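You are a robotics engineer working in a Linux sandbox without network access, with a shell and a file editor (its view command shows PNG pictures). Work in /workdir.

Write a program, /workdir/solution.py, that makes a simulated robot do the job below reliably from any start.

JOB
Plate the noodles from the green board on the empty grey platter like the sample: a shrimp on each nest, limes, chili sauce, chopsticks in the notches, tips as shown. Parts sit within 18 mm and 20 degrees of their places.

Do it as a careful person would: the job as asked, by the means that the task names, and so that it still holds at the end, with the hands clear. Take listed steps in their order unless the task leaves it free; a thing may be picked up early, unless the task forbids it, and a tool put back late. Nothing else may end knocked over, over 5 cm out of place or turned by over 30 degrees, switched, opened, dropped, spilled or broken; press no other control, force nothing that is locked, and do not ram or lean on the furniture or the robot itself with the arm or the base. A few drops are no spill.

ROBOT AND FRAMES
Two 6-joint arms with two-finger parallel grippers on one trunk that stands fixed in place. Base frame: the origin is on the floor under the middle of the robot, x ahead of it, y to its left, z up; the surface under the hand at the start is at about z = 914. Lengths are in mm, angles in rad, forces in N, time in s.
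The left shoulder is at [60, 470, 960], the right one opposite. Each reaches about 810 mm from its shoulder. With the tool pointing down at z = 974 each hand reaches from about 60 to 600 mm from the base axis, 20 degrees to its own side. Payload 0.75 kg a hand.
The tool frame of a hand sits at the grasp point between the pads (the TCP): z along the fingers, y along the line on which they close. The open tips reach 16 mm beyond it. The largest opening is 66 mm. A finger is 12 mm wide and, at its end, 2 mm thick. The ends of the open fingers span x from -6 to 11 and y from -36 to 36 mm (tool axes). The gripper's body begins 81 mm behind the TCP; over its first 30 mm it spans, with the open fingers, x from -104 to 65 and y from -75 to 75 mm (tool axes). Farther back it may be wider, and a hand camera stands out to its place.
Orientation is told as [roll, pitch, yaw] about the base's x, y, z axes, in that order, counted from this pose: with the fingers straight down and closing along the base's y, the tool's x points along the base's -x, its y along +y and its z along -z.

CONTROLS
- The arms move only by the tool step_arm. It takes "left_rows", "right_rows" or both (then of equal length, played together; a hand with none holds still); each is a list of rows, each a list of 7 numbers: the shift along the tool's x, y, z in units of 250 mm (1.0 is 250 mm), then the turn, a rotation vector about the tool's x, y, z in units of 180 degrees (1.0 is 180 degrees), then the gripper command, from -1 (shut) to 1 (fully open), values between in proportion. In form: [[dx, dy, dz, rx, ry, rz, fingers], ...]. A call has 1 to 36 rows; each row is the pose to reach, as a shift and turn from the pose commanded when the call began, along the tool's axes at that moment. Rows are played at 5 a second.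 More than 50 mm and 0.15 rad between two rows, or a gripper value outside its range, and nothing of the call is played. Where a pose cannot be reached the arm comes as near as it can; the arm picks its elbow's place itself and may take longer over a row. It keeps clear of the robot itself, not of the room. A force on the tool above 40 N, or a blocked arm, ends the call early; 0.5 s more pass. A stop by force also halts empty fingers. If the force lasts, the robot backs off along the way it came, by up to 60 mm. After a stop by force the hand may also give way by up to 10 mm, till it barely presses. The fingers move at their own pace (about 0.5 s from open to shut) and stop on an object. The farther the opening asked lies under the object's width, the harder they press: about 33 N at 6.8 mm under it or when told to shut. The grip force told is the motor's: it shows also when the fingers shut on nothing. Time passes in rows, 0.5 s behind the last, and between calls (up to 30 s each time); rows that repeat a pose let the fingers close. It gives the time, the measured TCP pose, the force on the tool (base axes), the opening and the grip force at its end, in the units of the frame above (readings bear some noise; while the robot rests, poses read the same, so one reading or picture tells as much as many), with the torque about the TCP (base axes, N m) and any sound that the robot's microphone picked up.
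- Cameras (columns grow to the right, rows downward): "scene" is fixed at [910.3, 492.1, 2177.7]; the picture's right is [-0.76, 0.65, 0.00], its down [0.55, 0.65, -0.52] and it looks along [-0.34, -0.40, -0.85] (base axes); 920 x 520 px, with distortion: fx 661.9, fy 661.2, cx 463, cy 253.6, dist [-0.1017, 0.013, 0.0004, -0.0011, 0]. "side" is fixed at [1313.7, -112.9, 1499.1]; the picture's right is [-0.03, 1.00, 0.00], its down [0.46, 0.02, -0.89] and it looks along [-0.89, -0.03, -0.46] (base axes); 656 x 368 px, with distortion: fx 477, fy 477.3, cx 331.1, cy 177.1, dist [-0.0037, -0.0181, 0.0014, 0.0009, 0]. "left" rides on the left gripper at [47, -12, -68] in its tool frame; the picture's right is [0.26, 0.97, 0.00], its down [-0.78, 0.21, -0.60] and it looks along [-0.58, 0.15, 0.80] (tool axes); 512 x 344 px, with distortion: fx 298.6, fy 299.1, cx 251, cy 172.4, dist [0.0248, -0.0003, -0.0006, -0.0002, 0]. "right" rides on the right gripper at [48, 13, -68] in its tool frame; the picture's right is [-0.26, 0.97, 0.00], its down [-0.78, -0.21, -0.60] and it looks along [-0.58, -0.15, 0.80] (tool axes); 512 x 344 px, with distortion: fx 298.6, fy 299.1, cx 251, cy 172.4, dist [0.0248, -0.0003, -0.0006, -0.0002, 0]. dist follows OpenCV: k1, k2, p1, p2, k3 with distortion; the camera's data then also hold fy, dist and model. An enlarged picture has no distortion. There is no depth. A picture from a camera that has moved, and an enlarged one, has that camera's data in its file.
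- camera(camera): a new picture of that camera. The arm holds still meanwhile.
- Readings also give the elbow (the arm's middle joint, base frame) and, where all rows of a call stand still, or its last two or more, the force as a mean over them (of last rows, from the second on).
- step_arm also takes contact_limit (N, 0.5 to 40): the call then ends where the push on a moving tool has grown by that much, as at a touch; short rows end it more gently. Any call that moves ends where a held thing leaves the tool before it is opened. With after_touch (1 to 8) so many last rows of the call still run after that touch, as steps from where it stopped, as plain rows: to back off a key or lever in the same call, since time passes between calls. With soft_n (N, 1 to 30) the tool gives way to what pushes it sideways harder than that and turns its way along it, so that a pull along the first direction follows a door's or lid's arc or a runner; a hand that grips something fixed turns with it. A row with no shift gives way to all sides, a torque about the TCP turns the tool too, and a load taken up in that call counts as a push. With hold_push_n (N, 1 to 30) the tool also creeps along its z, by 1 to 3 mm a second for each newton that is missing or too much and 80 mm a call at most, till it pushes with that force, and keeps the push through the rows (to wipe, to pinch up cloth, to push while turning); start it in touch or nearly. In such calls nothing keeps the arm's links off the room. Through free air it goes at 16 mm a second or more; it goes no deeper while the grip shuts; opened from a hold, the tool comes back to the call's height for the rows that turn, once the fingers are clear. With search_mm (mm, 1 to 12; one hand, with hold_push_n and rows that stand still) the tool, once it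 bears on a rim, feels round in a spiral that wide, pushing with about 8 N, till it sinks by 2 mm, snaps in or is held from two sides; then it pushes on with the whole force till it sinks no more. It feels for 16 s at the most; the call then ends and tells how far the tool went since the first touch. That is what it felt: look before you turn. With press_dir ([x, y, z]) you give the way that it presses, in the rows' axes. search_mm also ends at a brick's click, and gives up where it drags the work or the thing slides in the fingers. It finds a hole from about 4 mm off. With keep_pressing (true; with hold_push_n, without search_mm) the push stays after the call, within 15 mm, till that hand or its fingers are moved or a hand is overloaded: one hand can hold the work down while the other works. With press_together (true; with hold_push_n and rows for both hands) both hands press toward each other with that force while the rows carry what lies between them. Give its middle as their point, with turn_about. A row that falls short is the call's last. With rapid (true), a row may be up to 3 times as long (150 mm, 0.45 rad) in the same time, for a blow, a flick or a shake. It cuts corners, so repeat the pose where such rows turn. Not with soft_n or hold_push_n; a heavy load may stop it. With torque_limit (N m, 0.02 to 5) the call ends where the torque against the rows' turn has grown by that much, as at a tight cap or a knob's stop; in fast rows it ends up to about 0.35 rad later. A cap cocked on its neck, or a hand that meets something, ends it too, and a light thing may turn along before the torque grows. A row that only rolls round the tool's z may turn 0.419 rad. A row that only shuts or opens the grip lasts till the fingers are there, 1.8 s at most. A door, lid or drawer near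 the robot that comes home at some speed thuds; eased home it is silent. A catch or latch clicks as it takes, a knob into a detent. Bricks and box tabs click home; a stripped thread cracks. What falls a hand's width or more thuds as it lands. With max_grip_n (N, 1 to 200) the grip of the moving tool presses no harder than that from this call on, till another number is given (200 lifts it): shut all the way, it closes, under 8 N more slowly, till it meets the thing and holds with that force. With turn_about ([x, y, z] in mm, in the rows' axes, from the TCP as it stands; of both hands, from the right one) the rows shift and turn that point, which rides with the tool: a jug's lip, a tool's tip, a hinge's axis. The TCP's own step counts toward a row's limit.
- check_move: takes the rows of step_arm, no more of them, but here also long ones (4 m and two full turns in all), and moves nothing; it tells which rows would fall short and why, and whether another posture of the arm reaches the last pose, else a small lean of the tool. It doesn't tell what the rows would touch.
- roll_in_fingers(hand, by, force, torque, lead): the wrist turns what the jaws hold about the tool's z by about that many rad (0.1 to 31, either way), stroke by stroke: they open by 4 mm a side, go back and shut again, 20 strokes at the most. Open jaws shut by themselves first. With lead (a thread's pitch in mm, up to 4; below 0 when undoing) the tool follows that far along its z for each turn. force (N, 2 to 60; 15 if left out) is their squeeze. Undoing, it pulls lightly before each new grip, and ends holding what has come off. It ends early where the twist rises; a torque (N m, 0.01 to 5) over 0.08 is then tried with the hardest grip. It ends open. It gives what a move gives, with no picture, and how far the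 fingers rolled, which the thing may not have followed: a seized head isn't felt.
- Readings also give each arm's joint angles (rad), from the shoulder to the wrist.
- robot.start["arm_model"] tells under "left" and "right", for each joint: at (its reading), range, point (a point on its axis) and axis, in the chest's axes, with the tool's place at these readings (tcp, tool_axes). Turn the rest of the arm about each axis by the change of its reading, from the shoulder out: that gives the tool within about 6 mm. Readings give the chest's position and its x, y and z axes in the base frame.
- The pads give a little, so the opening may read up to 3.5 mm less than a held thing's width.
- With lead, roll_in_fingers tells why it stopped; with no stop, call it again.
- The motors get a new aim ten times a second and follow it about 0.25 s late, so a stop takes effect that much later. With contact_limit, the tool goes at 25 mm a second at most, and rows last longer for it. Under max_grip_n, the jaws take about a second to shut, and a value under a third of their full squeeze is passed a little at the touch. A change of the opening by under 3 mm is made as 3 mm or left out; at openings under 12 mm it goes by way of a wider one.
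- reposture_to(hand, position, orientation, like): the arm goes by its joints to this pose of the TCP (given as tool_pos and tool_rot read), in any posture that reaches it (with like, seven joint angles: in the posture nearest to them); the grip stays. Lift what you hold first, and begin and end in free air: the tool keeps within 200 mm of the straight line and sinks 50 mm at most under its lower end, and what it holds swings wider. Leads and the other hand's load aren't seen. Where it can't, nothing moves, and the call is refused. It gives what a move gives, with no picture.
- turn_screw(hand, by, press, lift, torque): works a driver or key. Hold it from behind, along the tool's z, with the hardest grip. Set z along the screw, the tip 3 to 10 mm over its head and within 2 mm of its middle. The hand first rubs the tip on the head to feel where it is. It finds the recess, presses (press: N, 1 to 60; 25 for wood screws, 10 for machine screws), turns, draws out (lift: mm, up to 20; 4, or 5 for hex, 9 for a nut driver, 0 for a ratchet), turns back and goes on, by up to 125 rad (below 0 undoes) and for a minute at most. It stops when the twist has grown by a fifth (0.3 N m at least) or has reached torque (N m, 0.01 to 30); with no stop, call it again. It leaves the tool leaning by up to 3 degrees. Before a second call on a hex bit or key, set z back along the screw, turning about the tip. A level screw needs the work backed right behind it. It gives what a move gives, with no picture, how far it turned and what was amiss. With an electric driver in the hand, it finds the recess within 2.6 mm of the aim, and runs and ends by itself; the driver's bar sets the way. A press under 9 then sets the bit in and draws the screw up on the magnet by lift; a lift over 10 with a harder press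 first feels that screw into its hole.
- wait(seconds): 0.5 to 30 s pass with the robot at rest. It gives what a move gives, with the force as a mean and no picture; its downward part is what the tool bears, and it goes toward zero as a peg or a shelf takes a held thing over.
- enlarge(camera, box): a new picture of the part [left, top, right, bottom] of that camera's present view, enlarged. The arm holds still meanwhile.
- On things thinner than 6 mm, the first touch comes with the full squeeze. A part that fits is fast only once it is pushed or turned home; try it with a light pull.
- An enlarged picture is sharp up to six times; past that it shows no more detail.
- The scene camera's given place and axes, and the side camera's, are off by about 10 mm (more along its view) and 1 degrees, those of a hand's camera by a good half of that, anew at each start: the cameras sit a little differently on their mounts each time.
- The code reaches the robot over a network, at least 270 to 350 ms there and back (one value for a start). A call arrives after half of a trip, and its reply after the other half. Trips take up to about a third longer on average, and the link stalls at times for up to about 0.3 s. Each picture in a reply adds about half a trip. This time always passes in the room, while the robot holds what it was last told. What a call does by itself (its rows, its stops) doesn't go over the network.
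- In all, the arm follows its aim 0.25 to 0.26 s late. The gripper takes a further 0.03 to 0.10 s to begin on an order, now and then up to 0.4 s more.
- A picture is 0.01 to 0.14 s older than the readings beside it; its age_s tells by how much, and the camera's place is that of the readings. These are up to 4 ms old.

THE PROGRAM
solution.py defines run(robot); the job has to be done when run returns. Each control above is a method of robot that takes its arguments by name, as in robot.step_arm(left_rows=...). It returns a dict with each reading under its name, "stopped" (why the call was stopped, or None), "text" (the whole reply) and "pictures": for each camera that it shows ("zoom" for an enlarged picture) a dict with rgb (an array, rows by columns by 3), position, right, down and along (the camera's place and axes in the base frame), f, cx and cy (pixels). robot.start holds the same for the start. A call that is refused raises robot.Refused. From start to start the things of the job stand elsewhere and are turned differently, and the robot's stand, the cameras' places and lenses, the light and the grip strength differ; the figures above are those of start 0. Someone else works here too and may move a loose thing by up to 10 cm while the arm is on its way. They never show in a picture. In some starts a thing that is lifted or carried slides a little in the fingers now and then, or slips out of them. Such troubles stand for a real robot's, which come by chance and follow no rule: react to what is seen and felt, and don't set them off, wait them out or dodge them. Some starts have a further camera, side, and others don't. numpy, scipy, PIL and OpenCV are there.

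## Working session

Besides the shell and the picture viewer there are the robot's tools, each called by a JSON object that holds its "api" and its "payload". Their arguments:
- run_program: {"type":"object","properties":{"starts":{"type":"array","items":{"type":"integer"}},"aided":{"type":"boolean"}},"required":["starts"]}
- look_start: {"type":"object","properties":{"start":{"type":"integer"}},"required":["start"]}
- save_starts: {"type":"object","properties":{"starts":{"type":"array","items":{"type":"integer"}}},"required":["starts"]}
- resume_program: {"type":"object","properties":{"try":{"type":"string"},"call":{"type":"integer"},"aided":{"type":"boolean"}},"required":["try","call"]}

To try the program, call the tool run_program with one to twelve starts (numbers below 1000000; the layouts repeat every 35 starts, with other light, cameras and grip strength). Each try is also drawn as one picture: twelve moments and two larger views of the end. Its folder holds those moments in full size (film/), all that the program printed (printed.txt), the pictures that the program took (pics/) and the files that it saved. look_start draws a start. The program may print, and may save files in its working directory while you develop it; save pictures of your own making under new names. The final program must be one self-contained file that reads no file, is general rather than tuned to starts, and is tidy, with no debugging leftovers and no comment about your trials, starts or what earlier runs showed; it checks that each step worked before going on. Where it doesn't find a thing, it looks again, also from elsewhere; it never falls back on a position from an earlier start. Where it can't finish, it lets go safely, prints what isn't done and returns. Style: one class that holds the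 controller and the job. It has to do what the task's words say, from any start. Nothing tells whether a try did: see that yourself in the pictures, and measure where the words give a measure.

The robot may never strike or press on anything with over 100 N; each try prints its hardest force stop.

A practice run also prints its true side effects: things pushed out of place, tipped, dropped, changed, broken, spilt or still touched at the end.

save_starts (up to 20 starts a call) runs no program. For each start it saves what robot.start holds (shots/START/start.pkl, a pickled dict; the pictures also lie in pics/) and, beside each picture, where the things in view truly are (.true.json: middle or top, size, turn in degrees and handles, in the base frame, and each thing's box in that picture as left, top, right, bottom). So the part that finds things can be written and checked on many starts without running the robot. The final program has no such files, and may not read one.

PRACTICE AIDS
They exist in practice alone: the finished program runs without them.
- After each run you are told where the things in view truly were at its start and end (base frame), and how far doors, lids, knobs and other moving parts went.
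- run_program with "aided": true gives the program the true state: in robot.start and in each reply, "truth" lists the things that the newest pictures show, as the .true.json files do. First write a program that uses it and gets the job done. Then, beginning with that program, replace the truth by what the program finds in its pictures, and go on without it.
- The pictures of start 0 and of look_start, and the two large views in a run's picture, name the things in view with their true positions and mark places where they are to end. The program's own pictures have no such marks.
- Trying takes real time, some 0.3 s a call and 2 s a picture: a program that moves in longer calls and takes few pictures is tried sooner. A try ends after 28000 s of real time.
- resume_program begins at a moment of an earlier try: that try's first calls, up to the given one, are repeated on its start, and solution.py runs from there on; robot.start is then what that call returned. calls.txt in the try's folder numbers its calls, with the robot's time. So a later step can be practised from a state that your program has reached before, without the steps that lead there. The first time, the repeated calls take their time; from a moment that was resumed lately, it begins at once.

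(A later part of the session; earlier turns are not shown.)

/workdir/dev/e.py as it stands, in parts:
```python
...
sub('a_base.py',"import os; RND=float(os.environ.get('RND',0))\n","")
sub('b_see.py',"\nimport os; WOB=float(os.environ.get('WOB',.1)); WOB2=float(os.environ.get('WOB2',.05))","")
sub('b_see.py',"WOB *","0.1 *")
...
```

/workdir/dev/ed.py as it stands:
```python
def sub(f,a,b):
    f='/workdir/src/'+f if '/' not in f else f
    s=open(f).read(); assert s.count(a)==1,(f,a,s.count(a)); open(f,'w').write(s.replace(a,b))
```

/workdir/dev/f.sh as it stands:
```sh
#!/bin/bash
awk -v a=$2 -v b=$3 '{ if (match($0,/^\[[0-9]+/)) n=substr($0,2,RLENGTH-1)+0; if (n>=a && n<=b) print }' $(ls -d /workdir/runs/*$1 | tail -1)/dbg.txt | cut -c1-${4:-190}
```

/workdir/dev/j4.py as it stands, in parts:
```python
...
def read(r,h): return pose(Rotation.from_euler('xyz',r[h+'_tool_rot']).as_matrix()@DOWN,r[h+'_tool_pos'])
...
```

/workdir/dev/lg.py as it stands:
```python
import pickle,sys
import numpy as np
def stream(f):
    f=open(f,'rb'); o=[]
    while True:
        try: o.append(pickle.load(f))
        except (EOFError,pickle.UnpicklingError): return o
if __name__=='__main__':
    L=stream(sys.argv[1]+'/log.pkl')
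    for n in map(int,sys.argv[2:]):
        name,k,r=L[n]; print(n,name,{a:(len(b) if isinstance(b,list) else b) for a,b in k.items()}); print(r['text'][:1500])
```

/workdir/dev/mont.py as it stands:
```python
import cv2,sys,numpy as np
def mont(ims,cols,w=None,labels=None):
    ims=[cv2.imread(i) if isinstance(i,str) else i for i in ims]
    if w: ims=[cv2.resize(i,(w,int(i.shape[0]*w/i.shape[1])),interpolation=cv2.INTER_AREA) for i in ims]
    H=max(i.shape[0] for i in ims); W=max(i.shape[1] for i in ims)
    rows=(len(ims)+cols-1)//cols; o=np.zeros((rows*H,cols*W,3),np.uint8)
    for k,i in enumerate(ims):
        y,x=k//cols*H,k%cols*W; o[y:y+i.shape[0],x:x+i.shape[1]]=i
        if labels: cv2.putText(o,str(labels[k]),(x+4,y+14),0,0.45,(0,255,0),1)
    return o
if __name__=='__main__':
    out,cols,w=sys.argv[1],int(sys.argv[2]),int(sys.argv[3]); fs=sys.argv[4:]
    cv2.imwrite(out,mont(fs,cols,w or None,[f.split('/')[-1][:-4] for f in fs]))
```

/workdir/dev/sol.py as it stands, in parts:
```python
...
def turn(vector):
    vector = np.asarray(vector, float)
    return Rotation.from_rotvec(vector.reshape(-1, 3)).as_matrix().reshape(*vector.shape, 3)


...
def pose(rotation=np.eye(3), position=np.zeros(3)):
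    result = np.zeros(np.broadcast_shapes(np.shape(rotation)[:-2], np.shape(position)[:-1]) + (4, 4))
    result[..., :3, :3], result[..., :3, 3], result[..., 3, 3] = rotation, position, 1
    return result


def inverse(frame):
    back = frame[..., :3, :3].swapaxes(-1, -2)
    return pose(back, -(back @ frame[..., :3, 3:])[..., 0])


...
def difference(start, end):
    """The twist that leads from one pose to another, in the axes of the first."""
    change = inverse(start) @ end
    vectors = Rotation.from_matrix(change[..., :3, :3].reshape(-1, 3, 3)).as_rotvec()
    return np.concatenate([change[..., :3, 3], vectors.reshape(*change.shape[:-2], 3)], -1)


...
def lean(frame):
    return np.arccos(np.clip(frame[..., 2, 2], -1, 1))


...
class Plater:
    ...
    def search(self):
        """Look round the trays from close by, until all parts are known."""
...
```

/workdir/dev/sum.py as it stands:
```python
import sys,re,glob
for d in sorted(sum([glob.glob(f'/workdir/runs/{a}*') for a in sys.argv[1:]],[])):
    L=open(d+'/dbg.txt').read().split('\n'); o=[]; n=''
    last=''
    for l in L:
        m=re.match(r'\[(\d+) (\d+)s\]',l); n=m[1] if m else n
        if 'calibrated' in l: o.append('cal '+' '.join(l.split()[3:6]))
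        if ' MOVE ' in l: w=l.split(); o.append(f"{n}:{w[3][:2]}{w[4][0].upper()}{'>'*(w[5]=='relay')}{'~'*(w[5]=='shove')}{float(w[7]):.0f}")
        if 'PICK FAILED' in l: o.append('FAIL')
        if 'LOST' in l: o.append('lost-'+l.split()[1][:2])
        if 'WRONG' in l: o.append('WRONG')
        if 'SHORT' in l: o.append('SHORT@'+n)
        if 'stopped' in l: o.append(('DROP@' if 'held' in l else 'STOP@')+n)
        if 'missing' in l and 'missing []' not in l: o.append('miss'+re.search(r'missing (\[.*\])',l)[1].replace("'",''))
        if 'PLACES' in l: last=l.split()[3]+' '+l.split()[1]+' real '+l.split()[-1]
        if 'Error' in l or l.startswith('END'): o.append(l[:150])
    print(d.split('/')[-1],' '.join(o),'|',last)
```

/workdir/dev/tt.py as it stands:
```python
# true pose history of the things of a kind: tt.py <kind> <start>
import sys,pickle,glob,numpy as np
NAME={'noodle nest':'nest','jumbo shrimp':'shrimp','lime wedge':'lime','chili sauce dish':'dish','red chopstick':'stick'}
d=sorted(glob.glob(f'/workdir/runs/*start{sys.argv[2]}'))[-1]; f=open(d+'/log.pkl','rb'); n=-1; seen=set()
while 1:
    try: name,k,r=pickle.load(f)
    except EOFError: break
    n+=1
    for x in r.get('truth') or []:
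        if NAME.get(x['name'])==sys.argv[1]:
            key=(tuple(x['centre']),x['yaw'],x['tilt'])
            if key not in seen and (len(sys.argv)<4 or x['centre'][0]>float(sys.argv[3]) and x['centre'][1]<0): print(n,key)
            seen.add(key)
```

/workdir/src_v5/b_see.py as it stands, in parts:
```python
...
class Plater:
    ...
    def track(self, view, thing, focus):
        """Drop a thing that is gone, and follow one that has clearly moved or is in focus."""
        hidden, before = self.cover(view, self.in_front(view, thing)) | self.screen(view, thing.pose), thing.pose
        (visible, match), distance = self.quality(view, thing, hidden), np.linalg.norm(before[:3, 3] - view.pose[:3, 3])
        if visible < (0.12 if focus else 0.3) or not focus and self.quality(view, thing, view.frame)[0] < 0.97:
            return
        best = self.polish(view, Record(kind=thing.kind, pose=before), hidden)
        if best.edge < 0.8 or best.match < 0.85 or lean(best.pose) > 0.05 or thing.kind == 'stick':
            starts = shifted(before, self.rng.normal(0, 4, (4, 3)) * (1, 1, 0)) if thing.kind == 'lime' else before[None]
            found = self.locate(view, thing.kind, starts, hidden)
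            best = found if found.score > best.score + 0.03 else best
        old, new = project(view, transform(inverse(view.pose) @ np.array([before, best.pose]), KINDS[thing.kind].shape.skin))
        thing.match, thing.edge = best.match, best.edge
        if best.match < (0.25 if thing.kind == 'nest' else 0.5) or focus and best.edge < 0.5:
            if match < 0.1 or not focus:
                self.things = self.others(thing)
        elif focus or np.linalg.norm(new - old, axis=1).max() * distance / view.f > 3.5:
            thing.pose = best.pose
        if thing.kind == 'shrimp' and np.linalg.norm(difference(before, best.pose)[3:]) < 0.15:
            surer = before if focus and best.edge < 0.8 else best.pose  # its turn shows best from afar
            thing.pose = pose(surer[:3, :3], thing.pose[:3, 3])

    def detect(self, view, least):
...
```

```bash
cd /workdir/dev; export OMP_NUM_THREADS=1; cat > dr.py <<'E'
import sys,re,glob,numpy as np
for d in sorted(sum([glob.glob(f'/workdir/runs/{a}*') for a in sys.argv[1:]],[])):
    o=[]; kind=g=F=''; c=0
    for l in open(d+'/dbg.txt'):
        w=l.split()
        if ' MOVE ' in l: kind=w[3]
        if '  grip w' in l: g=w[3]+'t'+w[5]
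        if 'fingers' in l and '->' in l and float(w[6])>1: F=w[6]
        if '  held ' in l:
            c+=1; sh=np.array(re.search(r'\(tool\) \[(.*?)\]',l)[1].split(),float)
            if np.linalg.norm(sh)>3: o.append(f'slide:{kind[:2]}{np.linalg.norm(sh):.0f}')
        if 'held thing left' in l: o.append(f"DROP:{kind[:2]},{g},F{F},pace{w[4] if w[2]=='move' else '-'},row{re.search(r'row (.*?) ',l)[1]}")
    if o: print(d[-12:],c,' '.join(o))
E
python dr.py 023 024 025 026 027
```

```text
023_start210 14 slide:sh3 slide:sh3
023_start213 12 DROP:li,w21.5t8,F10.6,pace3,row3 DROP:li,w21.5t8,F9.7,pace3,row4 DROP:li,w21.5t18,F25.7,pace-,row1 DROP:li,w21.5t8,F9.5,pace3,row3 DROP:li,w21.5t11,F9.7,pace3,row4 DROP:li,w21.5t8,F26.0,pace-,row1 DROP:li,w21.5t18,F26.0,pace-,row1 DROP:li,w21.5t8,F9.5,pace3,row3 DROP:li,w21.5t8,F9.3,pace3,row4 DROP:li,w21.5t8,F12.1,pace-,row1 DROP:li,w21.5t8,F9.6,pace3,row4 DROP:li,w21.5t8,F14.8,pace-,row1 DROP:li,w21.5t8,F9.7,pace-,row1 DROP:li,w21.5t18,F25.5,pace-,row1 DROP:li,w21.5t18,F9.6,pace3,row3
023_start216 31 slide:sh5
023_start223 16 DROP:ne,w57.0t24,F4.0,pace24,row7 DROP:ne,w57.0t16,F3.6,pace24,row5 slide:ne3 DROP:ne,w57.0t24,F3.3,pace24,row6 slide:ne6 DROP:sh,w41.0t32,F3.4,pace24,row19
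023_start236 22 DROP:li,w52.0t40,F10.4,pace6,row1 slide:li4 DROP:li,w52.0t8,F10.7,pace3,row3
024_start253 21 DROP:li,w52.0t0,F9.9,pace-,row1 DROP:li,w21.5t8,F11.0,pace3,row4
024_start261 22 slide:sh4 slide:sh5
024_start263 25 slide:li4 slide:li4
024_start268 22 DROP:li,w21.5t18,F9.9,pace3,row3
024_start269 19 slide:sh6 slide:sh3 DROP:li,w21.5t18,F4.3,pace-,row2
025_start286 22 slide:sh10 slide:sh7
025_start288 20 slide:ne4 DROP:li,w52.0t16,F9.3,pace24,row7
025_start299 18 DROP:ne,w57.0t16,F3.3,pace24,row13 DROP:li,w52.0t24,F10.9,pace-,row2 DROP:li,w52.0t16,F10.0,pace24,row9
025_start306 15 DROP:ne,w57.0t20,F3.9,pace24,row9
025_start311 23 DROP:li,w52.0t26,F10.1,pace-,row1 DROP:di,w51.5t32,F10.2,pace24,row11 slide:sh5
026_start321 19 DROP:ne,w57.0t24,F3.9,pace24,row7 DROP:sh,w43.0t32,F4.0,pace24,row20 DROP:li,w21.5t33,F10.6,pace3,row4
026_start331 19 slide:ne3 DROP:sh,w43.0t40,F4.7,pace24,row36 DROP:sh,w43.0t55,F4.9,pace3,row3
026_start341 16 DROP:li,w52.0t32,F9.5,pace3,row3
027_start356 19 slide:ne5
027_start401 17 DROP:sh,w43.5t48,F3.0,pace24,row19
```

```bash
cd /workdir/dev; export OMP_NUM_THREADS=1; python tt.py shrimp 411 590; ./f.sh 411 143 184 | grep -v 'see \|move \|fingers' | cut -c1-170; ./f.sh 411 227 247 | grep -v 'see \|move \|fingers' | cut -c1-170; for s in 356 366 364 376 391; do echo $s; python tt.py shrimp $s 600 | tail -3 | tr '\n' ' '; echo; done
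```

```text
172 ((614.0, -64.0, 972.0), -131.0, 11)
174 ((613.0, -60.0, 962.0), -131.0, 11)
175 ((613.0, -59.0, 963.0), -131.0, 11)
176 ((615.0, -59.0, 972.0), -131.0, 12)
177 ((614.0, -59.0, 966.0), -131.0, 11)
178 ((613.0, -60.0, 960.0), -131.0, 11)
179 ((613.0, -60.0, 957.0), -129.0, 0)
209 ((614.0, -60.0, 957.0), -129.0, 0)
213 ((614.0, -61.0, 964.0), -129.0, 0)
238 ((613.0, -66.0, 972.0), -139.0, 11)
240 ((613.0, -60.0, 967.0), -150.0, 21)
241 ((614.0, -60.0, 977.0), -150.0, 21)
242 ((616.0, -56.0, 957.0), -143.0, 0)
[143 368s] PLACES xxx-------- missing [] real 474s
[143 368s] MOVE shrimp left relay cost 11.7 [496.8 285.3 931.6] lean 0 -> [405.   60.  921.6] err [2.  0.2 0.6] yaw 0 tilt 0/0
[143 368s]   grip w44.0 tilt 0 at [496.4 279.6 942. ]
        upd shrimp [496.6 284.  931.6] by 1.2/1 m0.90 e0.87 err [ 2.1 -1.   0.6] yaw 1 tilt 0/0
[145 380s]   grip w44.0 tilt 0 at [496.2 278.3 942. ]
[153 397s]   held shrimp shift(tool) [ 0.4 -1.2 -0. ] turn [-5.9  0.1  1.4] m0.95 e0.33 err [ 0.8 -0.5 -0.1] yaw 0 tilt 6/0
        upd shrimp [405.4  61.4 921.6] by 0.9/0 m0.92 e0.62 err [1.4 0.3 0.6] yaw -0 tilt 0/0
[162 412s] PLACES xxx-------- missing [] real 523s
[162 412s] MOVE shrimp right final cost 9.1 [405.3  61.2 921.6] lean 0 -> [613.6 -60.1 957.6] err [1.3 0.1 0.6] yaw -5 tilt 0/0
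[162 412s]   grip w43.5 tilt 40 at [404.2  61.  934.8]
        upd shrimp [405.2  61.  921.6] by 0.0/0 m0.94 e0.45 err [1.3 0.1 0.6] yaw -5 tilt 0/0
[165 430s]   grip w43.5 tilt 40 at [404.2  60.7 934.8]
[173 445s]   held shrimp shift(tool) [ 0.2 -0.3 -0. ] turn [-0.1 -0.  -0. ] m0.86 e0.27 err [ 1.8 -1.5  0.9] yaw -5 tilt 11/11
        upd shrimp [611.5 -60.8 957.6] by 0.0/0 m0.87 e0.38 err [ 0.5 -2.4  0.6] yaw -7 tilt 0/0
[184 464s] PLACES xxx--x----- missing [] real 579s
[184 464s] MOVE shrimp left relay cost 7.3 [605.  171.4 924.2] lean 4 -> [420.  -45.  927.6] err [2.9 2.9 3.2] yaw 2 tilt 4/0
[184 464s]   grip w44.0 tilt 25 at [602.5 172.  936.2]
[227 564s] PLACES xxx-------- missing [] real 692s
[227 564s] MOVE shrimp right final cost 9.1 [410.2  93.5 921.6] lean 0 -> [614.5 -60.4 957.6] err [2.5 2.9 0.6] yaw 2 tilt 0/0
[227 564s]   grip w43.5 tilt 40 at [409.2  93.1 934.8]
        upd shrimp [410.2  93.3 921.6] by 0.0/0 m0.98 e0.46 err [2.6 2.9 0.6] yaw 2 tilt 0/0
[230 581s]   grip w43.5 tilt 40 at [409.2  93.  934.8]
[239 597s]   held shrimp shift(tool) [ 0.3  0.1 -0. ] turn [-2.6  0.5 -0. ] m0.80 e0.46 err [ 3.4 -0.9  0.7] yaw 5 tilt 12/11
        upd shrimp [614.2 -60.8 957.6] by 0.0/0 m0.79 e0.45 err [-0.2 -6.1  0.6] yaw -2 tilt 0/0
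        upd shrimp [617.1 -53.3 957.6] by 8.1/2 m0.82 e0.63 err [2.8 1.5 0.6] yaw -0 tilt 0/0
[247 614s] PLACES xxx--x----- missing [] real 748s
[247 614s] MOVE shrimp left final cost 5.2 [420.  -46.5 927.6] lean 0 -> [551.5 -75.4 957.6] err [ 0.7 -1.   0.6] yaw -4 tilt 0/0
[247 614s]   grip w44.0 tilt 48 at [417.7 -41.3 938.5]
356
199 ((637.0, -111.0, 966.0), -145.0, 11) 200 ((637.0, -110.0, 962.0), -146.0, 11) 201 ((637.0, -109.0, 957.0), -141.0, 0) 
366
191 ((638.0, -81.0, 968.0), -145.0, 16) 192 ((638.0, -83.0, 977.0), -146.0, 16) 193 ((639.0, -79.0, 957.0), -143.0, 0) 
364
187 ((628.0, -101.0, 965.0), -145.0, 10) 188 ((627.0, -102.0, 960.0), -144.0, 10) 189 ((627.0, -101.0, 957.0), -142.0, 0) 
376
173 ((614.0, -62.0, 958.0), -137.0, 6) 174 ((613.0, -66.0, 957.0), -137.0, 0) 175 ((612.0, -65.0, 957.0), -142.0, 0) 
391
192 ((635.0, -109.0, 958.0), -147.0, 5) 193 ((634.0, -108.0, 957.0), -147.0, 0) 255 ((635.0, -108.0, 957.0), -147.0, 0) 
```

```bash
cd /workdir/dev; export OMP_NUM_THREADS=1; cat > yw.py <<'E'
import sys,re,glob,numpy as np
R=[]
for d in sorted(sum([glob.glob(f'/workdir/runs/{a}*') for a in sys.argv[1:]],[])):
    L=open(d+'/dbg.txt').read().split('\n'); idx=[i for i,l in enumerate(L) if ' MOVE ' in l]
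    Y=lambda l:float(re.search(r'yaw (-?\d+)',l)[1])
    for a,b,c in zip(idx,idx[1:],idx[2:]+[len(L)]):
        if 'shrimp' in L[a] and 'relay' in L[a] and 'shrimp' in L[b]:
            seg=L[a:b]; h=[i for i,l in enumerate(seg) if 'held shrimp' in l]
            if not h: continue
            u=[l for l in seg[h[-1]:] if 'upd shrimp' in l]; v=[l for l in L[b:c] if 'upd shrimp' in l]
            if not u or not v: continue
            z=float(re.search(r'-> \[(.*?)\]',L[a])[1].split()[2])
            R.append((z,Y(L[a]),Y(seg[h[-1]]),Y(u[0]),Y(L[b]),Y(v[0])))
R=np.array(R)
for name,m in(('counter',R[:,0]<923),('tray',R[:,0]>=923)):
    print(name,m.sum(),'first, held, after release, after scene, before pick: rms',np.sqrt((R[m,1:].clip(-15,15)**2).mean(0)).round(1),'max',np.abs(R[m,1:]).max(0))
E
python yw.py 026 027; python yw.py 024 025
```

```text
counter 30 first, held, after release, after scene, before pick: rms [2.9 1.1 1.  1.9 1.9] max [17.  3.  2.  6.  6.]
tray 13 first, held, after release, after scene, before pick: rms [1.8 3.5 1.3 1.8 1.6] max [ 4. 12.  2.  4.  3.]
counter 29 first, held, after release, after scene, before pick: rms [1.1 4.8 3.8 2.7 3.9] max [ 4. 13. 13.  5. 13.]
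tray 7 first, held, after release, after scene, before pick: rms [1.3 4.3 1.6 2.  1.3] max [ 3. 11.  4.  5.  2.]
```

```bash
cd /workdir/dev; export OMP_NUM_THREADS=1; python - <<'E'
from ed import sub
sub('b_see.py','''        if thing.kind == 'shrimp' and np.linalg.norm(difference(before, best.pose)[3:]) < 0.15:
            surer = before if focus and best.edge < 0.8 else best.pose  # its turn shows best from afar
            thing.pose = pose(surer[:3, :3], thing.pose[:3, 3])
''','''        swing = difference(before, best.pose)[3:]
        if thing.kind == 'shrimp' and np.linalg.norm(swing) < 0.15:
            trust = 1 if best.edge > 0.8 else 0 if focus else 0.3  # a faint outline tells little of its turn
            thing.pose = pose(before[:3, :3] @ turn(trust * swing), thing.pose[:3, 3])
''')
E
./mk.sh; python -c "import sol"; cd ..; rm -rf src_v6; cp -r src src_v6; rm -f runs/02[0-3]*/log.pkl
```

```text
(no output)
```

{"api": "run_program", "payload": {"starts": [420,421,422,423,424,425,427,429], "aided": true}}

```text
start 420: the program ran to its end; ended at 1063 s after 422 calls; force stops 0; side effects: none; picture: runs/028_start420/film.png
truly, at the start (base frame, mm): oblong platter middle [468.0, -164.0, 923.0], turned -11.0 degrees; noodle nest middle [518.0, 301.0, 939.0], turned -86.0 degrees; noodle nest middle [525.0, 213.0, 939.0], turned -86.0 degrees; noodle nest middle [486.0, 90.0, 939.0], turned -163.0 degrees; jumbo shrimp middle [396.0, 380.0, 921.0], turned 164.0 degrees; jumbo shrimp middle [303.0, 93.0, 921.0], turned -119.0 degrees; jumbo shrimp middle [440.0, 256.0, 931.0], turned 55.0 degrees; lime wedge middle [562.0, 35.0, 934.0], turned -87.0 degrees; lime wedge middle [497.0, 376.0, 930.0], turned -40.0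 degrees; chili sauce dish middle [406.0, 20.0, 935.0], turned 81.0 degrees; red chopstick middle [391.0, 220.0, 942.0], turned -176.0 degrees; red chopstick middle [355.0, 218.0, 942.0], turned -176.0 degrees; garnish board middle [449.0, 190.0, 926.0], turned -86.0 degrees
truly, at the end (base frame, mm): oblong platter middle [468.0, -164.0, 923.0], turned -11.0 degrees; noodle nest middle [505.0, -135.0, 935.0], turned -156.0 degrees; noodle nest middle [362.0, -106.0, 935.0], turned -109.0 degrees; noodle nest middle [435.0, -121.0, 935.0], turned 138.0 degrees; jumbo shrimp middle [362.0, -106.0, 957.0], turned 7.0 degrees; jumbo shrimp middle [435.0, -119.0, 957.0], turned 7.0 degrees; jumbo shrimp middle [505.0, -135.0, 957.0], turned 11.0 degrees; lime wedge middle [350.0, -182.0, 930.0], turned -8.0 degrees; lime wedge middle [421.0, -196.0, 930.0], turned -10.0 degrees; chili sauce dish middle [500.0, -213.0, 931.0], turned 58.0 degrees; red chopstick middle [600.0, -193.0, 931.0], turned -12.0 degrees; red chopstick middle [575.0, -189.0, 931.0], turned -12.0 degrees; sample dish middle [446.0, -540.0, 966.0], turned -88.0 degrees
empty: []

start 421: the program ran to its end; ended at 1190 s after 470 calls; force stops 0; side effects: none; picture: runs/028_start421/film.png
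truly, at the start (base frame, mm): oblong platter middle [465.0, -167.0, 923.0], turned -85.0 degrees; noodle nest middle [534.0, 338.0, 939.0], turned 132.0 degrees; noodle nest middle [553.0, 239.0, 939.0], turned 165.0 degrees; noodle nest middle [523.0, 128.0, 939.0], turned -94.0 degrees; jumbo shrimp middle [452.0, 347.0, 931.0], turned 96.0 degrees; jumbo shrimp middle [458.0, 264.0, 931.0], turned 68.0 degrees; jumbo shrimp middle [450.0, 154.0, 931.0], turned -142.0 degrees; lime wedge middle [553.0, 32.0, 934.0], turned 174.0 degrees; lime wedge middle [308.0, 144.0, 931.0], turned -126.0 degrees; chili sauce dish middle [389.0, 54.0, 935.0], turned 27.0 degrees; red chopstick middle [398.0, 243.0, 942.0], turned 176.0 degrees; red chopstick middle [362.0, 246.0, 942.0], turned 176.0 degrees; garnish board middle [450.0, 204.0, 926.0], turned -94.0 degrees
truly, at the end (base frame, mm): oblong platter middle [465.0, -167.0, 923.0], turned -85.0 degrees; noodle nest middle [490.0, -49.0, 935.0], turned 95.0 degrees; noodle nest middle [497.0, -121.0, 935.0], turned 153.0 degrees; noodle nest middle [502.0, -195.0, 935.0], turned -82.0 degrees; jumbo shrimp middle [505.0, -195.0, 957.0], turned -64.0 degrees; jumbo shrimp middle [499.0, -122.0, 957.0], turned -65.0 degrees; jumbo shrimp middle [491.0, -49.0, 957.0], turned -64.0 degrees; lime wedge middle [412.0, -59.0, 930.0], turned -82.0 degrees; lime wedge middle [418.0, -129.0, 930.0], turned -83.0 degrees; chili sauce dish middle [429.0, -210.0, 931.0], turned 3.0 degrees; red chopstick middle [475.0, -274.0, 931.0], turned -85.0 degrees; red chopstick middle [474.0, -301.0, 931.0], turned -85.0 degrees; sample dish middle [426.0, -531.0, 966.0], turned -91.0 degrees
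empty: []

start 422: the program ran to its end; ended at 1102 s after 434 calls; force stops 0; side effects: none; picture: runs/028_start422/film.png
truly, at the start (base frame, mm): oblong platter middle [472.0, -132.0, 923.0], turned -91.0 degrees; noodle nest middle [618.0, 347.0, 939.0], turned 116.0 degrees; noodle nest middle [613.0, 252.0, 939.0], turned -114.0 degrees; noodle nest middle [586.0, 162.0, 939.0], turned -90.0 degrees; jumbo shrimp middle [509.0, 344.0, 931.0], turned -90.0 degrees; jumbo shrimp middle [509.0, 269.0, 931.0], turned -20.0 degrees; jumbo shrimp middle [509.0, 194.0, 931.0], turned 50.0 degrees; lime wedge middle [614.0, 64.0, 934.0], turned 104.0 degrees; lime wedge middle [508.0, 110.0, 934.0], turned 0.0 degrees; chili sauce dish middle [421.0, 93.0, 935.0], turned 150.0 degrees; red chopstick middle [454.0, 269.0, 942.0], turned 180.0 degrees; red chopstick middle [418.0, 269.0, 942.0], turned 180.0 degrees
truly, at the end (base frame, mm): oblong platter middle [472.0, -132.0, 923.0], turned -91.0 degrees; noodle nest middle [508.0, -17.0, 935.0], turned 73.0 degrees; noodle nest middle [507.0, -92.0, 935.0], turned -169.0 degrees; noodle nest middle [507.0, -165.0, 935.0], turned -60.0 degrees; jumbo shrimp middle [510.0, -19.0, 957.0], turned -70.0 degrees; jumbo shrimp middle [509.0, -92.0, 957.0], turned -70.0 degrees; jumbo shrimp middle [509.0, -166.0, 957.0], turned -71.0 degrees; lime wedge middle [431.0, -91.0, 930.0], turned -88.0 degrees; lime wedge middle [432.0, -19.0, 930.0], turned -91.0 degrees; chili sauce dish middle [430.0, -172.0, 931.0], turned 131.0 degrees; red chopstick middle [466.0, -266.0, 931.0], turned -91.0 degrees; red chopstick middle [466.0, -240.0, 931.0], turned -91.0 degrees; sample dish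 middle [532.0, -517.0, 966.0], turned -70.0 degrees
empty: []

start 423: the program ran to its end; ended at 1018 s after 398 calls; force stops 0; side effects: none; picture: runs/028_start423/film.png
truly, at the start (base frame, mm): oblong platter middle [405.0, -68.0, 923.0], turned -77.0 degrees; noodle nest middle [547.0, 462.0, 939.0], turned 3.0 degrees; noodle nest middle [578.0, 337.0, 936.0], turned 92.0 degrees; noodle nest middle [523.0, 248.0, 939.0], turned -88.0 degrees; jumbo shrimp middle [437.0, 426.0, 931.0], turned -88.0 degrees; jumbo shrimp middle [498.0, 349.0, 931.0], turned 109.0 degrees; jumbo shrimp middle [444.0, 276.0, 931.0], turned 52.0 degrees; lime wedge middle [506.0, 136.0, 929.0], turned 7.0 degrees; lime wedge middle [283.0, 438.0, 919.0], turned -91.0 degrees; chili sauce dish middle [580.0, 138.0, 931.0], turned 159.0 degrees; red chopstick middle [385.0, 348.0, 942.0], turned -178.0 degrees; red chopstick middle [349.0, 347.0, 942.0], turned -178.0 degrees; garnish board middle [442.0, 316.0, 926.0], turned -88.0 degrees; sample dish middle [466.0, -463.0, 966.0], turned -78.0 degrees
truly, at the end (base frame, mm): oblong platter middle [405.0, -68.0, 923.0], turned -77.0 degrees; noodle nest middle [414.0, 52.0, 935.0], turned -98.0 degrees; noodle nest middle [431.0, -19.0, 935.0], turned 39.0 degrees; noodle nest middle [446.0, -90.0, 935.0], turned -92.0 degrees; jumbo shrimp middle [447.0, -91.0, 957.0], turned -56.0 degrees; jumbo shrimp middle [430.0, -20.0, 957.0], turned -56.0 degrees; jumbo shrimp middle [417.0, 52.0, 957.0], turned -58.0 degrees; lime wedge middle [354.0, -38.0, 930.0], turned -76.0 degrees; lime wedge middle [342.0, 32.0, 925.0], turned 104.0 degrees; chili sauce dish middle [371.0, -116.0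, 931.0], turned -159.0 degrees; red chopstick middle [428.0, -200.0, 931.0], turned -77.0 degrees; red chopstick middle [425.0, -173.0, 931.0], turned -77.0 degrees; sample dish middle [466.0, -463.0, 966.0], turned -78.0 degrees
empty: []

start 424: the program ran to its end; ended at 1357 s after 521 calls; force stops 0; side effects: none; picture: runs/028_start424/film.png
truly, at the start (base frame, mm): oblong platter middle [468.0, -219.0, 923.0], turned -11.0 degrees; noodle nest middle [577.0, 284.0, 939.0], turned 68.0 degrees; noodle nest middle [554.0, 208.0, 939.0], turned -98.0 degrees; noodle nest middle [542.0, 121.0, 939.0], turned -98.0 degrees; jumbo shrimp middle [490.0, 311.0, 931.0], turned -98.0 degrees; jumbo shrimp middle [479.0, 237.0, 931.0], turned -28.0 degrees; jumbo shrimp middle [469.0, 163.0, 931.0], turned 42.0 degrees; lime wedge middle [531.0, 11.0, 930.0], turned -15.0 degrees; lime wedge middle [459.0, 20.0, 924.0], turned -15.0 degrees; chili sauce dish middle [358.0, 83.0, 935.0], turned 147.0 degrees; red chopstick middle [425.0, 245.0, 942.0], turned 172.0 degrees; red chopstick middle [389.0, 250.0, 942.0], turned 172.0 degrees
truly, at the end (base frame, mm): oblong platter middle [468.0, -219.0, 923.0], turned -11.0 degrees; noodle nest middle [361.0, -162.0, 935.0], turned 9.0 degrees; noodle nest middle [505.0, -190.0, 935.0], turned -155.0 degrees; noodle nest middle [433.0, -177.0, 935.0], turned -145.0 degrees; jumbo shrimp middle [435.0, -174.0, 957.0], turned 10.0 degrees; jumbo shrimp middle [364.0, -160.0, 957.0], turned 11.0 degrees; jumbo shrimp middle [508.0, -188.0, 957.0], turned 9.0 degrees; lime wedge middle [421.0, -251.0, 930.0], turned -10.0 degrees; lime wedge middle [351.0, -237.0, 930.0], turned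 -9.0 degrees; chili sauce dish middle [498.0, -263.0, 931.0], turned 28.0 degrees; red chopstick middle [575.0, -240.0, 931.0], turned -11.0 degrees; red chopstick middle [601.0, -245.0, 931.0], turned -11.0 degrees; sample dish middle [459.0, -560.0, 966.0], turned -111.0 degrees
empty: []

start 425: the program ran to its end; ended at 1119 s after 426 calls; force stops 0; side effects: none; picture: runs/028_start425/film.png
truly, at the start (base frame, mm): oblong platter middle [464.0, -143.0, 923.0], turned 31.0 degrees; noodle nest middle [560.0, 360.0, 939.0], turned 73.0 degrees; noodle nest middle [541.0, 226.0, 939.0], turned -96.0 degrees; noodle nest middle [532.0, 138.0, 939.0], turned -96.0 degrees; jumbo shrimp middle [463.0, 158.0, 931.0], turned 39.0 degrees; jumbo shrimp middle [466.0, 252.0, 931.0], turned -26.0 degrees; jumbo shrimp middle [500.0, 65.0, 931.0], turned 38.0 degrees; lime wedge middle [581.0, 58.0, 932.0], turned 117.0 degrees; lime wedge middle [314.0, 155.0, 931.0], turned -149.0 degrees; chili sauce dish middle [417.0, 86.0, 935.0], turned -96.0 degrees; red chopstick middle [411.0, 258.0, 942.0], turned 174.0 degrees; red chopstick middle [375.0, 262.0, 942.0], turned 174.0 degrees; garnish board middle [462.0, 217.0, 926.0], turned -96.0 degrees
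truly, at the end (base frame, mm): oblong platter middle [464.0, -143.0, 923.0], turned 31.0 degrees; noodle nest middle [472.0, -96.0, 935.0], turned 9.0 degrees; noodle nest middle [348.0, -173.0, 935.0], turned -148.0 degrees; noodle nest middle [411.0, -133.0, 935.0], turned -111.0 degrees; jumbo shrimp middle [412.0, -133.0, 957.0], turned 53.0 degrees; jumbo shrimp middle [347.0, -170.0, 957.0], turned 53.0 degrees; jumbo shrimp middle [472.0, -94.0, 957.0], turned 51.0 degrees; lime wedge middle [452.0, -199.0, 930.0], turned 32.0 degrees; lime wedge middle [391.0, -236.0, 930.0], turned 32.0 degrees; chili sauce dish middle [522.0, -158.0, 931.0], turned -63.0 degrees; red chopstick middle [582.0, -78.0, 931.0], turned 31.0 degrees; red chopstick middle [560.0, -92.0, 931.0], turned 31.0 degrees; sample dish middle [465.0, -567.0, 966.0], turned -89.0 degrees
empty: []

start 427: the program ran to its end; ended at 820 s after 328 calls; force stops 0; side effects: none; picture: runs/028_start427/film.png
truly, at the start (base frame, mm): oblong platter middle [456.0, -43.0, 923.0], turned -7.0 degrees; noodle nest middle [553.0, 465.0, 939.0], turned -97.0 degrees; noodle nest middle [521.0, 375.0, 939.0], turned -121.0 degrees; noodle nest middle [585.0, 278.0, 937.0], turned 114.0 degrees; jumbo shrimp middle [322.0, 425.0, 921.0], turned -113.0 degrees; jumbo shrimp middle [293.0, 238.0, 921.0], turned -96.0 degrees; jumbo shrimp middle [317.0, 342.0, 927.0], turned -36.0 degrees; lime wedge middle [545.0, 201.0, 934.0], turned -130.0 degrees; lime wedge middle [466.0, 314.0, 934.0], turned -9.0 degrees; chili sauce dish middle [419.0, 197.0, 933.0], turned 52.0 degrees; red chopstick middle [413.0, 411.0, 942.0], turned 173.0 degrees; red chopstick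 middle [377.0, 415.0, 942.0], turned 173.0 degrees; garnish board middle [464.0, 370.0, 926.0], turned -97.0 degrees; sample dish middle [497.0, -434.0, 966.0], turned -104.0 degrees
truly, at the end (base frame, mm): oblong platter middle [456.0, -43.0, 923.0], turned -7.0 degrees; noodle nest middle [347.0, 6.0, 935.0], turned -142.0 degrees; noodle nest middle [421.0, -2.0, 935.0], turned -164.0 degrees; noodle nest middle [491.0, -8.0, 935.0], turned 71.0 degrees; jumbo shrimp middle [496.0, -12.0, 957.0], turned 13.0 degrees; jumbo shrimp middle [418.0, -3.0, 957.0], turned 7.0 degrees; jumbo shrimp middle [346.0, 7.0, 957.0], turned 12.0 degrees; lime wedge middle [338.0, -72.0, 930.0], turned -7.0 degrees; lime wedge middle [410.0, -81.0, 930.0], turned -6.0 degrees; chili sauce dish middle [490.0, -88.0, 931.0], turned 84.0 degrees; red chopstick middle [588.0, -63.0, 931.0], turned -7.0 degrees; red chopstick middle [563.0, -60.0, 931.0], turned -7.0 degrees; sample dish middle [497.0, -434.0, 966.0], turned -104.0 degrees
empty: []

start 429: the program ran to its end; ended at 1094 s after 429 calls; force stops 0; side effects: none; picture: runs/028_start429/film.png
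truly, at the start (base frame, mm): oblong platter middle [533.0, -147.0, 923.0], turned -32.0 degrees; noodle nest middle [594.0, 429.0, 935.0], turned 32.0 degrees; noodle nest middle [594.0, 268.0, 935.0], turned 82.0 degrees; noodle nest middle [584.0, 186.0, 938.0], turned -12.0 degrees; jumbo shrimp middle [453.0, 366.0, 931.0], turned -90.0 degrees; jumbo shrimp middle [558.0, 341.0, 931.0], turned 96.0 degrees; jumbo shrimp middle [467.0, 194.0, 931.0], turned -75.0 degrees; lime wedge middle [589.0, 118.0, 931.0], turned -156.0 degrees; lime wedge middle [451.0, 97.0, 934.0], turned -40.0 degrees; chili sauce dish middle [383.0, 131.0, 935.0], turned -90.0 degrees; red chopstick middle [398.0, 291.0, 942.0], turned -180.0 degrees; red chopstick middle [362.0, 291.0, 942.0], turned -180.0 degrees; garnish board middle [453.0, 256.0, 926.0], turned -90.0 degrees
truly, at the end (base frame, mm): oblong platter middle [533.0, -147.0, 923.0], turned -32.0 degrees; noodle nest middle [576.0, -134.0, 935.0], turned -61.0 degrees; noodle nest middle [451.0, -55.0, 935.0], turned 85.0 degrees; noodle nest middle [514.0, -94.0, 935.0], turned -102.0 degrees; jumbo shrimp middle [578.0, -133.0, 957.0], turned -9.0 degrees; jumbo shrimp middle [516.0, -94.0, 957.0], turned -9.0 degrees; jumbo shrimp middle [453.0, -54.0, 957.0], turned -10.0 degrees; lime wedge middle [417.0, -122.0, 930.0], turned -31.0 degrees; lime wedge middle [477.0, -161.0, 930.0], turned -33.0 degrees; chili sauce dish middle [545.0, -202.0, 931.0], turned -122.0 degrees; red chopstick middle [618.0, -211.0, 931.0], turned -31.0 degrees; red chopstick middle [646.0, -216.0, 931.0], turned -32.0 degrees; sample dish middle [523.0, -522.0, 966.0], turned -101.0 degrees
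empty: []
```

```bash
cd /workdir/dev; export OMP_NUM_THREADS=1; python sum.py 028; ls ../runs/028_start423 | grep -v 'st[0-9]' | tr '\n' ' '; cat pv.py; ./f.sh 423 200 400 | grep -B1 'upd lime' | grep -A1 'see [lr]' | cut -c1-120
```

```text
028_start420 cal True vote 2.7 39:neL>4 58:neR0 77:neL2 96:neL>4 113:neR0 132:shL>3 151:shR0 170:shR3 191:shL2 212:liL>6 FAIL 217:liL>7 239:liR0 DROP@249 257:liL~8 268:liL>5 DROP@276 FAIL 282:liL>5 302:liR1 324:diR0 346:stL>4 365:stR1 WRONG WRONG 383:stL>4 403:stR1 WRONG END [] | xxxxxxxxxxx 1060s] real 1226s
028_start421 cal True vote 2.1 41:neL2 63:neL>3 84:neR0 102:neL>3 120:neR0 139:shL>4 158:shR1 177:shL>3 197:shR0 216:shL>3 237:shR0 256:liL8 DROP@267 FAIL 273:liL>6 297:liR0 320:liL~9 334:liL>3 355:liR0 377:diR1 395:stL>4 413:stR1 432:stL>4 452:stR0 END [] | xxxxxxxxxxx 1186s] real 1313s
028_start422 cal True vote 3.6 38:neL2 58:neL>4 77:neR0 96:neL>3 116:neR0 137:shL>4 154:shR2 173:shL>3 192:shR1 212:shL>3 232:shR0 249:liL2 268:liL>21 295:liR0 321:diL>3 339:diR0 358:stL>3 376:stR0 396:stL>3 415:stR0 END [] | xxxxxxxxxxx 1098s] real 1231s
028_start423 cal True vote 2.4 41:neL0 63:neL0 81:neL>2 lost-ne FAIL 86:neL>2 107:neR0 125:shL0 144:shL>2 162:shR0 180:shL>2 198:shR0 217:liL~8 230:liL>3 253:liR0 272:liL~11 277:liL0 300:diL3 318:stL>6 339:stR0 358:stL>6 377:stR0 END [] | xxxxxxxxxxx 1014s] real 1200s
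028_start424 cal False vote 2.7 cal True vote 5.3 76:neL>3 95:neR0 112:neL>3 131:neR0 148:neL>3 167:neR0 186:shL>3 204:shR0 221:shL>3 241:shR0 258:shL>3 278:shR0 295:liR>5 FAIL 308:liR4 FAIL 324:liL>4 WRONG WRONG 347:liR0 368:liL~11 379:liL>5 405:liR0 426:diR1 445:stL>4 463:stR1 483:stL>4 503:stR0 END [] | xxxxxxxxxxx 1354s] real 1472s
028_start425 cal True vote 2.3 40:neL>3 59:neR0 81:neL>3 98:neR0 116:neL>3 134:neR0 153:shL3 175:shL>3 194:shR0 213:shL>3 231:shR0 252:liL>8 FAIL 257:liL~9 271:liL>3 294:liR0 313:liL~12 328:liL>6 350:liR0 370:diR2 390:stL6 408:stL5 END [] | xxxxxxxxxxx 1115s] real 1304s
028_start427 cal True vote 3.6 41:neL1 63:neL0 85:neL0 WRONG 105:shL2 127:shL1 147:shL~9 162:shL1 182:liL3 205:liL>4 227:liL1 250:diL4 269:stL>9 288:stR4 307:stL8 END [] | xxxxxxxxxxx 816s] real 970s
028_start429 cal True vote 2.8 39:neL>4 58:neR1 77:neL2 WRONG 99:neL>5 119:neR0 139:shL>5 159:shR2 179:shL>4 199:shR1 219:shL2 238:liL>3 259:liR1 281:liL~11 293:liL>4 314:liR0 337:diR3 355:stL>6 WRONG 374:stR1 391:stL>6 410:stR1 END [] | xxxxxxxxxxx 1090s] real 1226s
calls.txt dbg.txt film film.png log.pkl moves.pkl pics printed.txt solution.py # python pv.py run:n ... -> raw pictures of calls
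from replay import *
from mont import mont
import glob,os
ims=[]
for a in sys.argv[1:]:
    f,k=a.split(':'); d=glob.glob(f'/workdir/runs/*{f}')[-1]; R=Replay(os.path.basename(d))
    for kk in k.split(','):
        im=R.get(int(kk))['pictures'].popitem()[1]['rgb'][...,::-1].copy(); im=cv2.resize(im,(690,390)); cv2.putText(im,f'{f}:{kk}',(5,20),0,.6,(0,0,255),2); ims.append(im)
cv2.imwrite('/tmp/m.png',mont(ims,2))
[219 602s]   see left b9 
        upd lime [509.5 138.5 928.7] by 2.5/4 m0.91 e0.98 err [ 0.8  0.4 -0.3] yaw 1 tilt 32/32
--
[232 638s]   see left p10 b10 
        upd lime [501.7 125.9 924.4] by 0.4/3 m0.88 e0.80 err [0.1 0.5 0.4] yaw 0 tilt 0/0
--
[250 666s]   see left p10 
        upd lime [345.2  -0.4 930.4] by 0.3/0 m0.93 e0.99 err [-0.6  0.5  0.4] yaw 0 tilt 0/0
--
[255 689s]   see right p10 b10 
        upd lime [344.8  -1.1 930.4] by 0.4/0 m0.93 e1.00 err [-0.9 -0.1  0.4] yaw 0 tilt 0/0
--
[269 710s]   see right p10 b10 
        upd lime [356.6 -36.6 930.4] by 1.4/1 m0.93 e0.97 err [ 0.  -0.4  0.4] yaw 0 tilt 0/0
--
[274 729s]   see left b10 
        upd lime [289.2 441.5 924.4] by 8.4/27 m0.78 e0.98 err [3.4 1.6 5.4] yaw -180 tilt 0/120
--
[279 745s]   see left b10 
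        upd lime [289.1 440.7 924.4] by 0.9/2 m0.85 e0.88 err [3.3 0.6 5.4] yaw -178 tilt 0/120
--
[297 777s]   see left p9 
        upd lime [341.7  33.6 930.4] by 1.5/2 m0.94 e1.00 err [-3.4 -0.4  5.4] yaw -179 tilt 0/120
```

```bash
cd /workdir/dev; export OMP_NUM_THREADS=1; python pv.py 423:250,297,269,279
```

```text
(no output)
```

View /tmp/m.png

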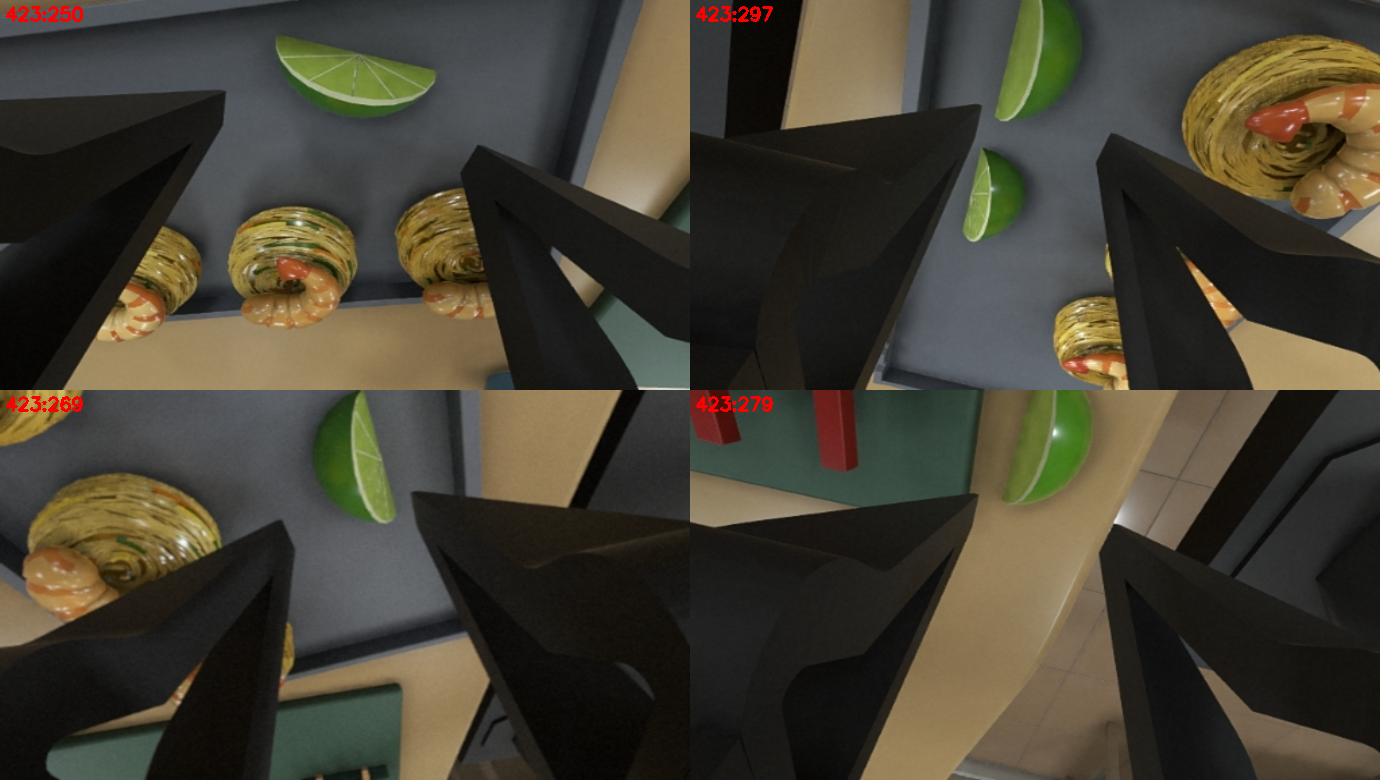

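```bash
cd /workdir/dev
cat hb.py replay.py mont.py
```

```text
# raw hand-view measurements: python hb.py kind out.pkl runs...
from bm import *
def job(a):
    d,kind=a; f=os.path.basename(d); T=open(d+'/dbg.txt').read(); out=[]; R=Replay(f)
    B=re.split(r'\n(?=\[\d+ \d+s\] MOVE )',T)[1:]
    for b in B:
        h=b.split('\n')[0].split(); n=int(h[0][1:])
        if h[3]!=kind or h[5]=='shove' or (f[-3:]=='286' and n>260): continue
        D=pickle.load(open(f'{d}/st{n:03d}.pkl','rb')); D.pop('n'); D.pop('truth'); R.truth=None; s=Dbg(R); s.__dict__.update(D); fix(s,f); s.map_ground(); hand=h[4]
        p=np.array(re.search(r'\[ *([-\d.]+) +([-\d.]+) +([-\d.]+) *\] lean',b).groups(),float); t=min((t for t in s.things if t.kind==kind),key=lambda t:np.linalg.norm(t.pose[:3,3]-p))
        phase='look'; ih=None
        for k in range(n+1,len(R.L)):
            name,a,r=R.L[k]
            if name=='enlarge': break
            if name=='step_arm':
                s.readings=r; w=r[hand+'_gripper_width']
                if 'max_grip_n' in a: ih=inverse(s.tool(hand))@t.pose; ih[1,3]=t.pose[1,3]*0+ih[1,3]; w0=w; phase='held'; s.things=s.others(t); s.held=t
                elif phase=='held' and abs(w-w0)>5:
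                    if w<w0: break
                    phase='after'; s.held=None; t.pose=levelled(KINDS[kind].shape,s.tool(hand)@ih,s.support(kind)); s.things.append(t)
                continue
            if a['camera']!=hand: break
            v=view_at(s,k); s.tt={x['name']:np.array(x['centre'],float) for x in R.start['truth']+R.truth}; X=truth_of(s,kind)
            if phase=='held': t.in_hand=ih; t.pose=s.tool(hand)@ih
            else: s.fit_trays([v],(4,3,2,1.5))
            if not X: continue
            x=min(X,key=lambda x:np.linalg.norm(err(s,t,x)[:3])); e0=err(s,t,x); before=t.pose
            C=[]; P=s.polish; s.polish=lambda *a:(C.append(P(*a)),C[-1])[1]
            if phase=='held': Plater.check_held(s,v); best=t
            else:
                hidden=s.cover(v,s.in_front(v,t))|s.screen(v,t.pose); m0=s.quality(v,t,hidden); Plater.track(s,v,t,True); best=max(C,key=lambda c:c.score+.03*(c is C[0])) if C else None
            s.polish=P
            if best: out.append(dict(run=f[-3:],k=k,phase=phase,e0=e0,e1=err(s,best,x),m=best.match,e=best.edge,vis=best.visible,m0=None if phase=='held' else m0[1],ground=t.pose[2,3]-KINDS[kind].half-COUNTER,cam=np.degrees(np.arccos(-v.pose[2,2]))))
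            t.pose=before
            if not s.knows(t) and phase!='held': s.things.append(t)
    return out
if __name__=='__main__':
    ds=sorted(sum([glob.glob(f'/workdir/runs/{a}*') for a in sys.argv[3:]],[]))
    pickle.dump(sum(Pool(2).map(job,[(d,sys.argv[1]) for d in ds if d[-3:]!='264'],1),[]),open(sys.argv[2],'wb'))
"""feeds logged replies to the program"""
from harness import *
import lg
class Replay:
    class Refused(Exception): pass
    def __init__(s,folder):
        s.L=lg.stream(f'/workdir/runs/{folder}/log.pkl'); s.start=s.L[0][2]; s.n=0; s.truth=s.start.get('truth'); s.t0=time.time()
    def get(s,n):
        r=dict(s.L[n][2]); r['pictures']={c:dict(p,rgb=cv2.imdecode(p['rgb'],1)) for c,p in r['pictures'].items()}
        if r['pictures']: s.truth=r.get('truth')
        return r
    def __getattr__(s,name):
        def f(**k):
            s.n+=1; assert s.L[s.n][0]==name,(s.n,name,s.L[s.n][0]); return s.get(s.n)
        return f
def fix(s,folder):
    if hasattr(s,'white'):
        import glob; W=pickle.load(open(min(glob.glob(f'/workdir/runs/{folder}/st*.pkl')),'rb'))['white']; s.whites={c:[w]*7 for c,w in W.items()}
def restored(folder,n,cls=Plater):
    R=Replay(folder); D=pickle.load(open(f'/workdir/runs/{folder}/st{n:03d}.pkl','rb')); D.pop('grip_costs',0); R.n=D.pop('n'); R.truth=D.pop('truth'); s=cls(R); s.__dict__.update(D); fix(s,folder); s.map_ground(); return s
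def view_at(s,n):
    R=s.robot; k=n
    while R.L[k][0] in('camera','enlarge'): k-=1
    s.readings=R.L[k][2]; R.n=n-1; name,a,_=R.L[n]
    return s.picture(a['camera'],None if name=='camera' else np.array([[400,0,914.],[500,100,914]]))
import cv2,sys,numpy as np
def mont(ims,cols,w=None,labels=None):
    ims=[cv2.imread(i) if isinstance(i,str) else i for i in ims]
    if w: ims=[cv2.resize(i,(w,int(i.shape[0]*w/i.shape[1])),interpolation=cv2.INTER_AREA) for i in ims]
    H=max(i.shape[0] for i in ims); W=max(i.shape[1] for i in ims)
    rows=(len(ims)+cols-1)//cols; o=np.zeros((rows*H,cols*W,3),np.uint8)
    for k,i in enumerate(ims):
        y,x=k//cols*H,k%cols*W; o[y:y+i.shape[0],x:x+i.shape[1]]=i
        if labels: cv2.putText(o,str(labels[k]),(x+4,y+14),0,0.45,(0,255,0),1)
    return o
if __name__=='__main__':
    out,cols,w=sys.argv[1],int(sys.argv[2]),int(sys.argv[3]); fs=sys.argv[4:]
    cv2.imwrite(out,mont(fs,cols,w or None,[f.split('/')[-1][:-4] for f in fs]))
```

```bash
cd /workdir/dev; export OMP_NUM_THREADS=1; python - <<'E'
s=open('hb.py').read()
s=s.replace("out.append(dict(run=f[-3:],k=k,","out.append(dict(placed=inverse(v.pose)@best.pose,lean=lean(best.pose),tilt=x['tilt'],f=v.f,centre=v.centre,colour=v.colour.astype(np.float16),hidden=np.packbits(v.hidden if phase=='held' else hidden),run=f[-3:],k=k,")
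s=s.replace("if h[3]!=kind or h[5]=='shove' or","if h[3]!=kind or")
open('hl.py','w').write(s)
E
time python hl.py lime /tmp/hl.pkl 026 028 027_start36 025_start311 025_start29 2>&1 | tail -3; ls -la /tmp/hl.pkl
```

```text
-rw-r--r-- 1 agent agent 308729397 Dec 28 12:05 /tmp/hl.pkl
real	1m18.215s
user	1m50.316s
sys	0m4.127s
```

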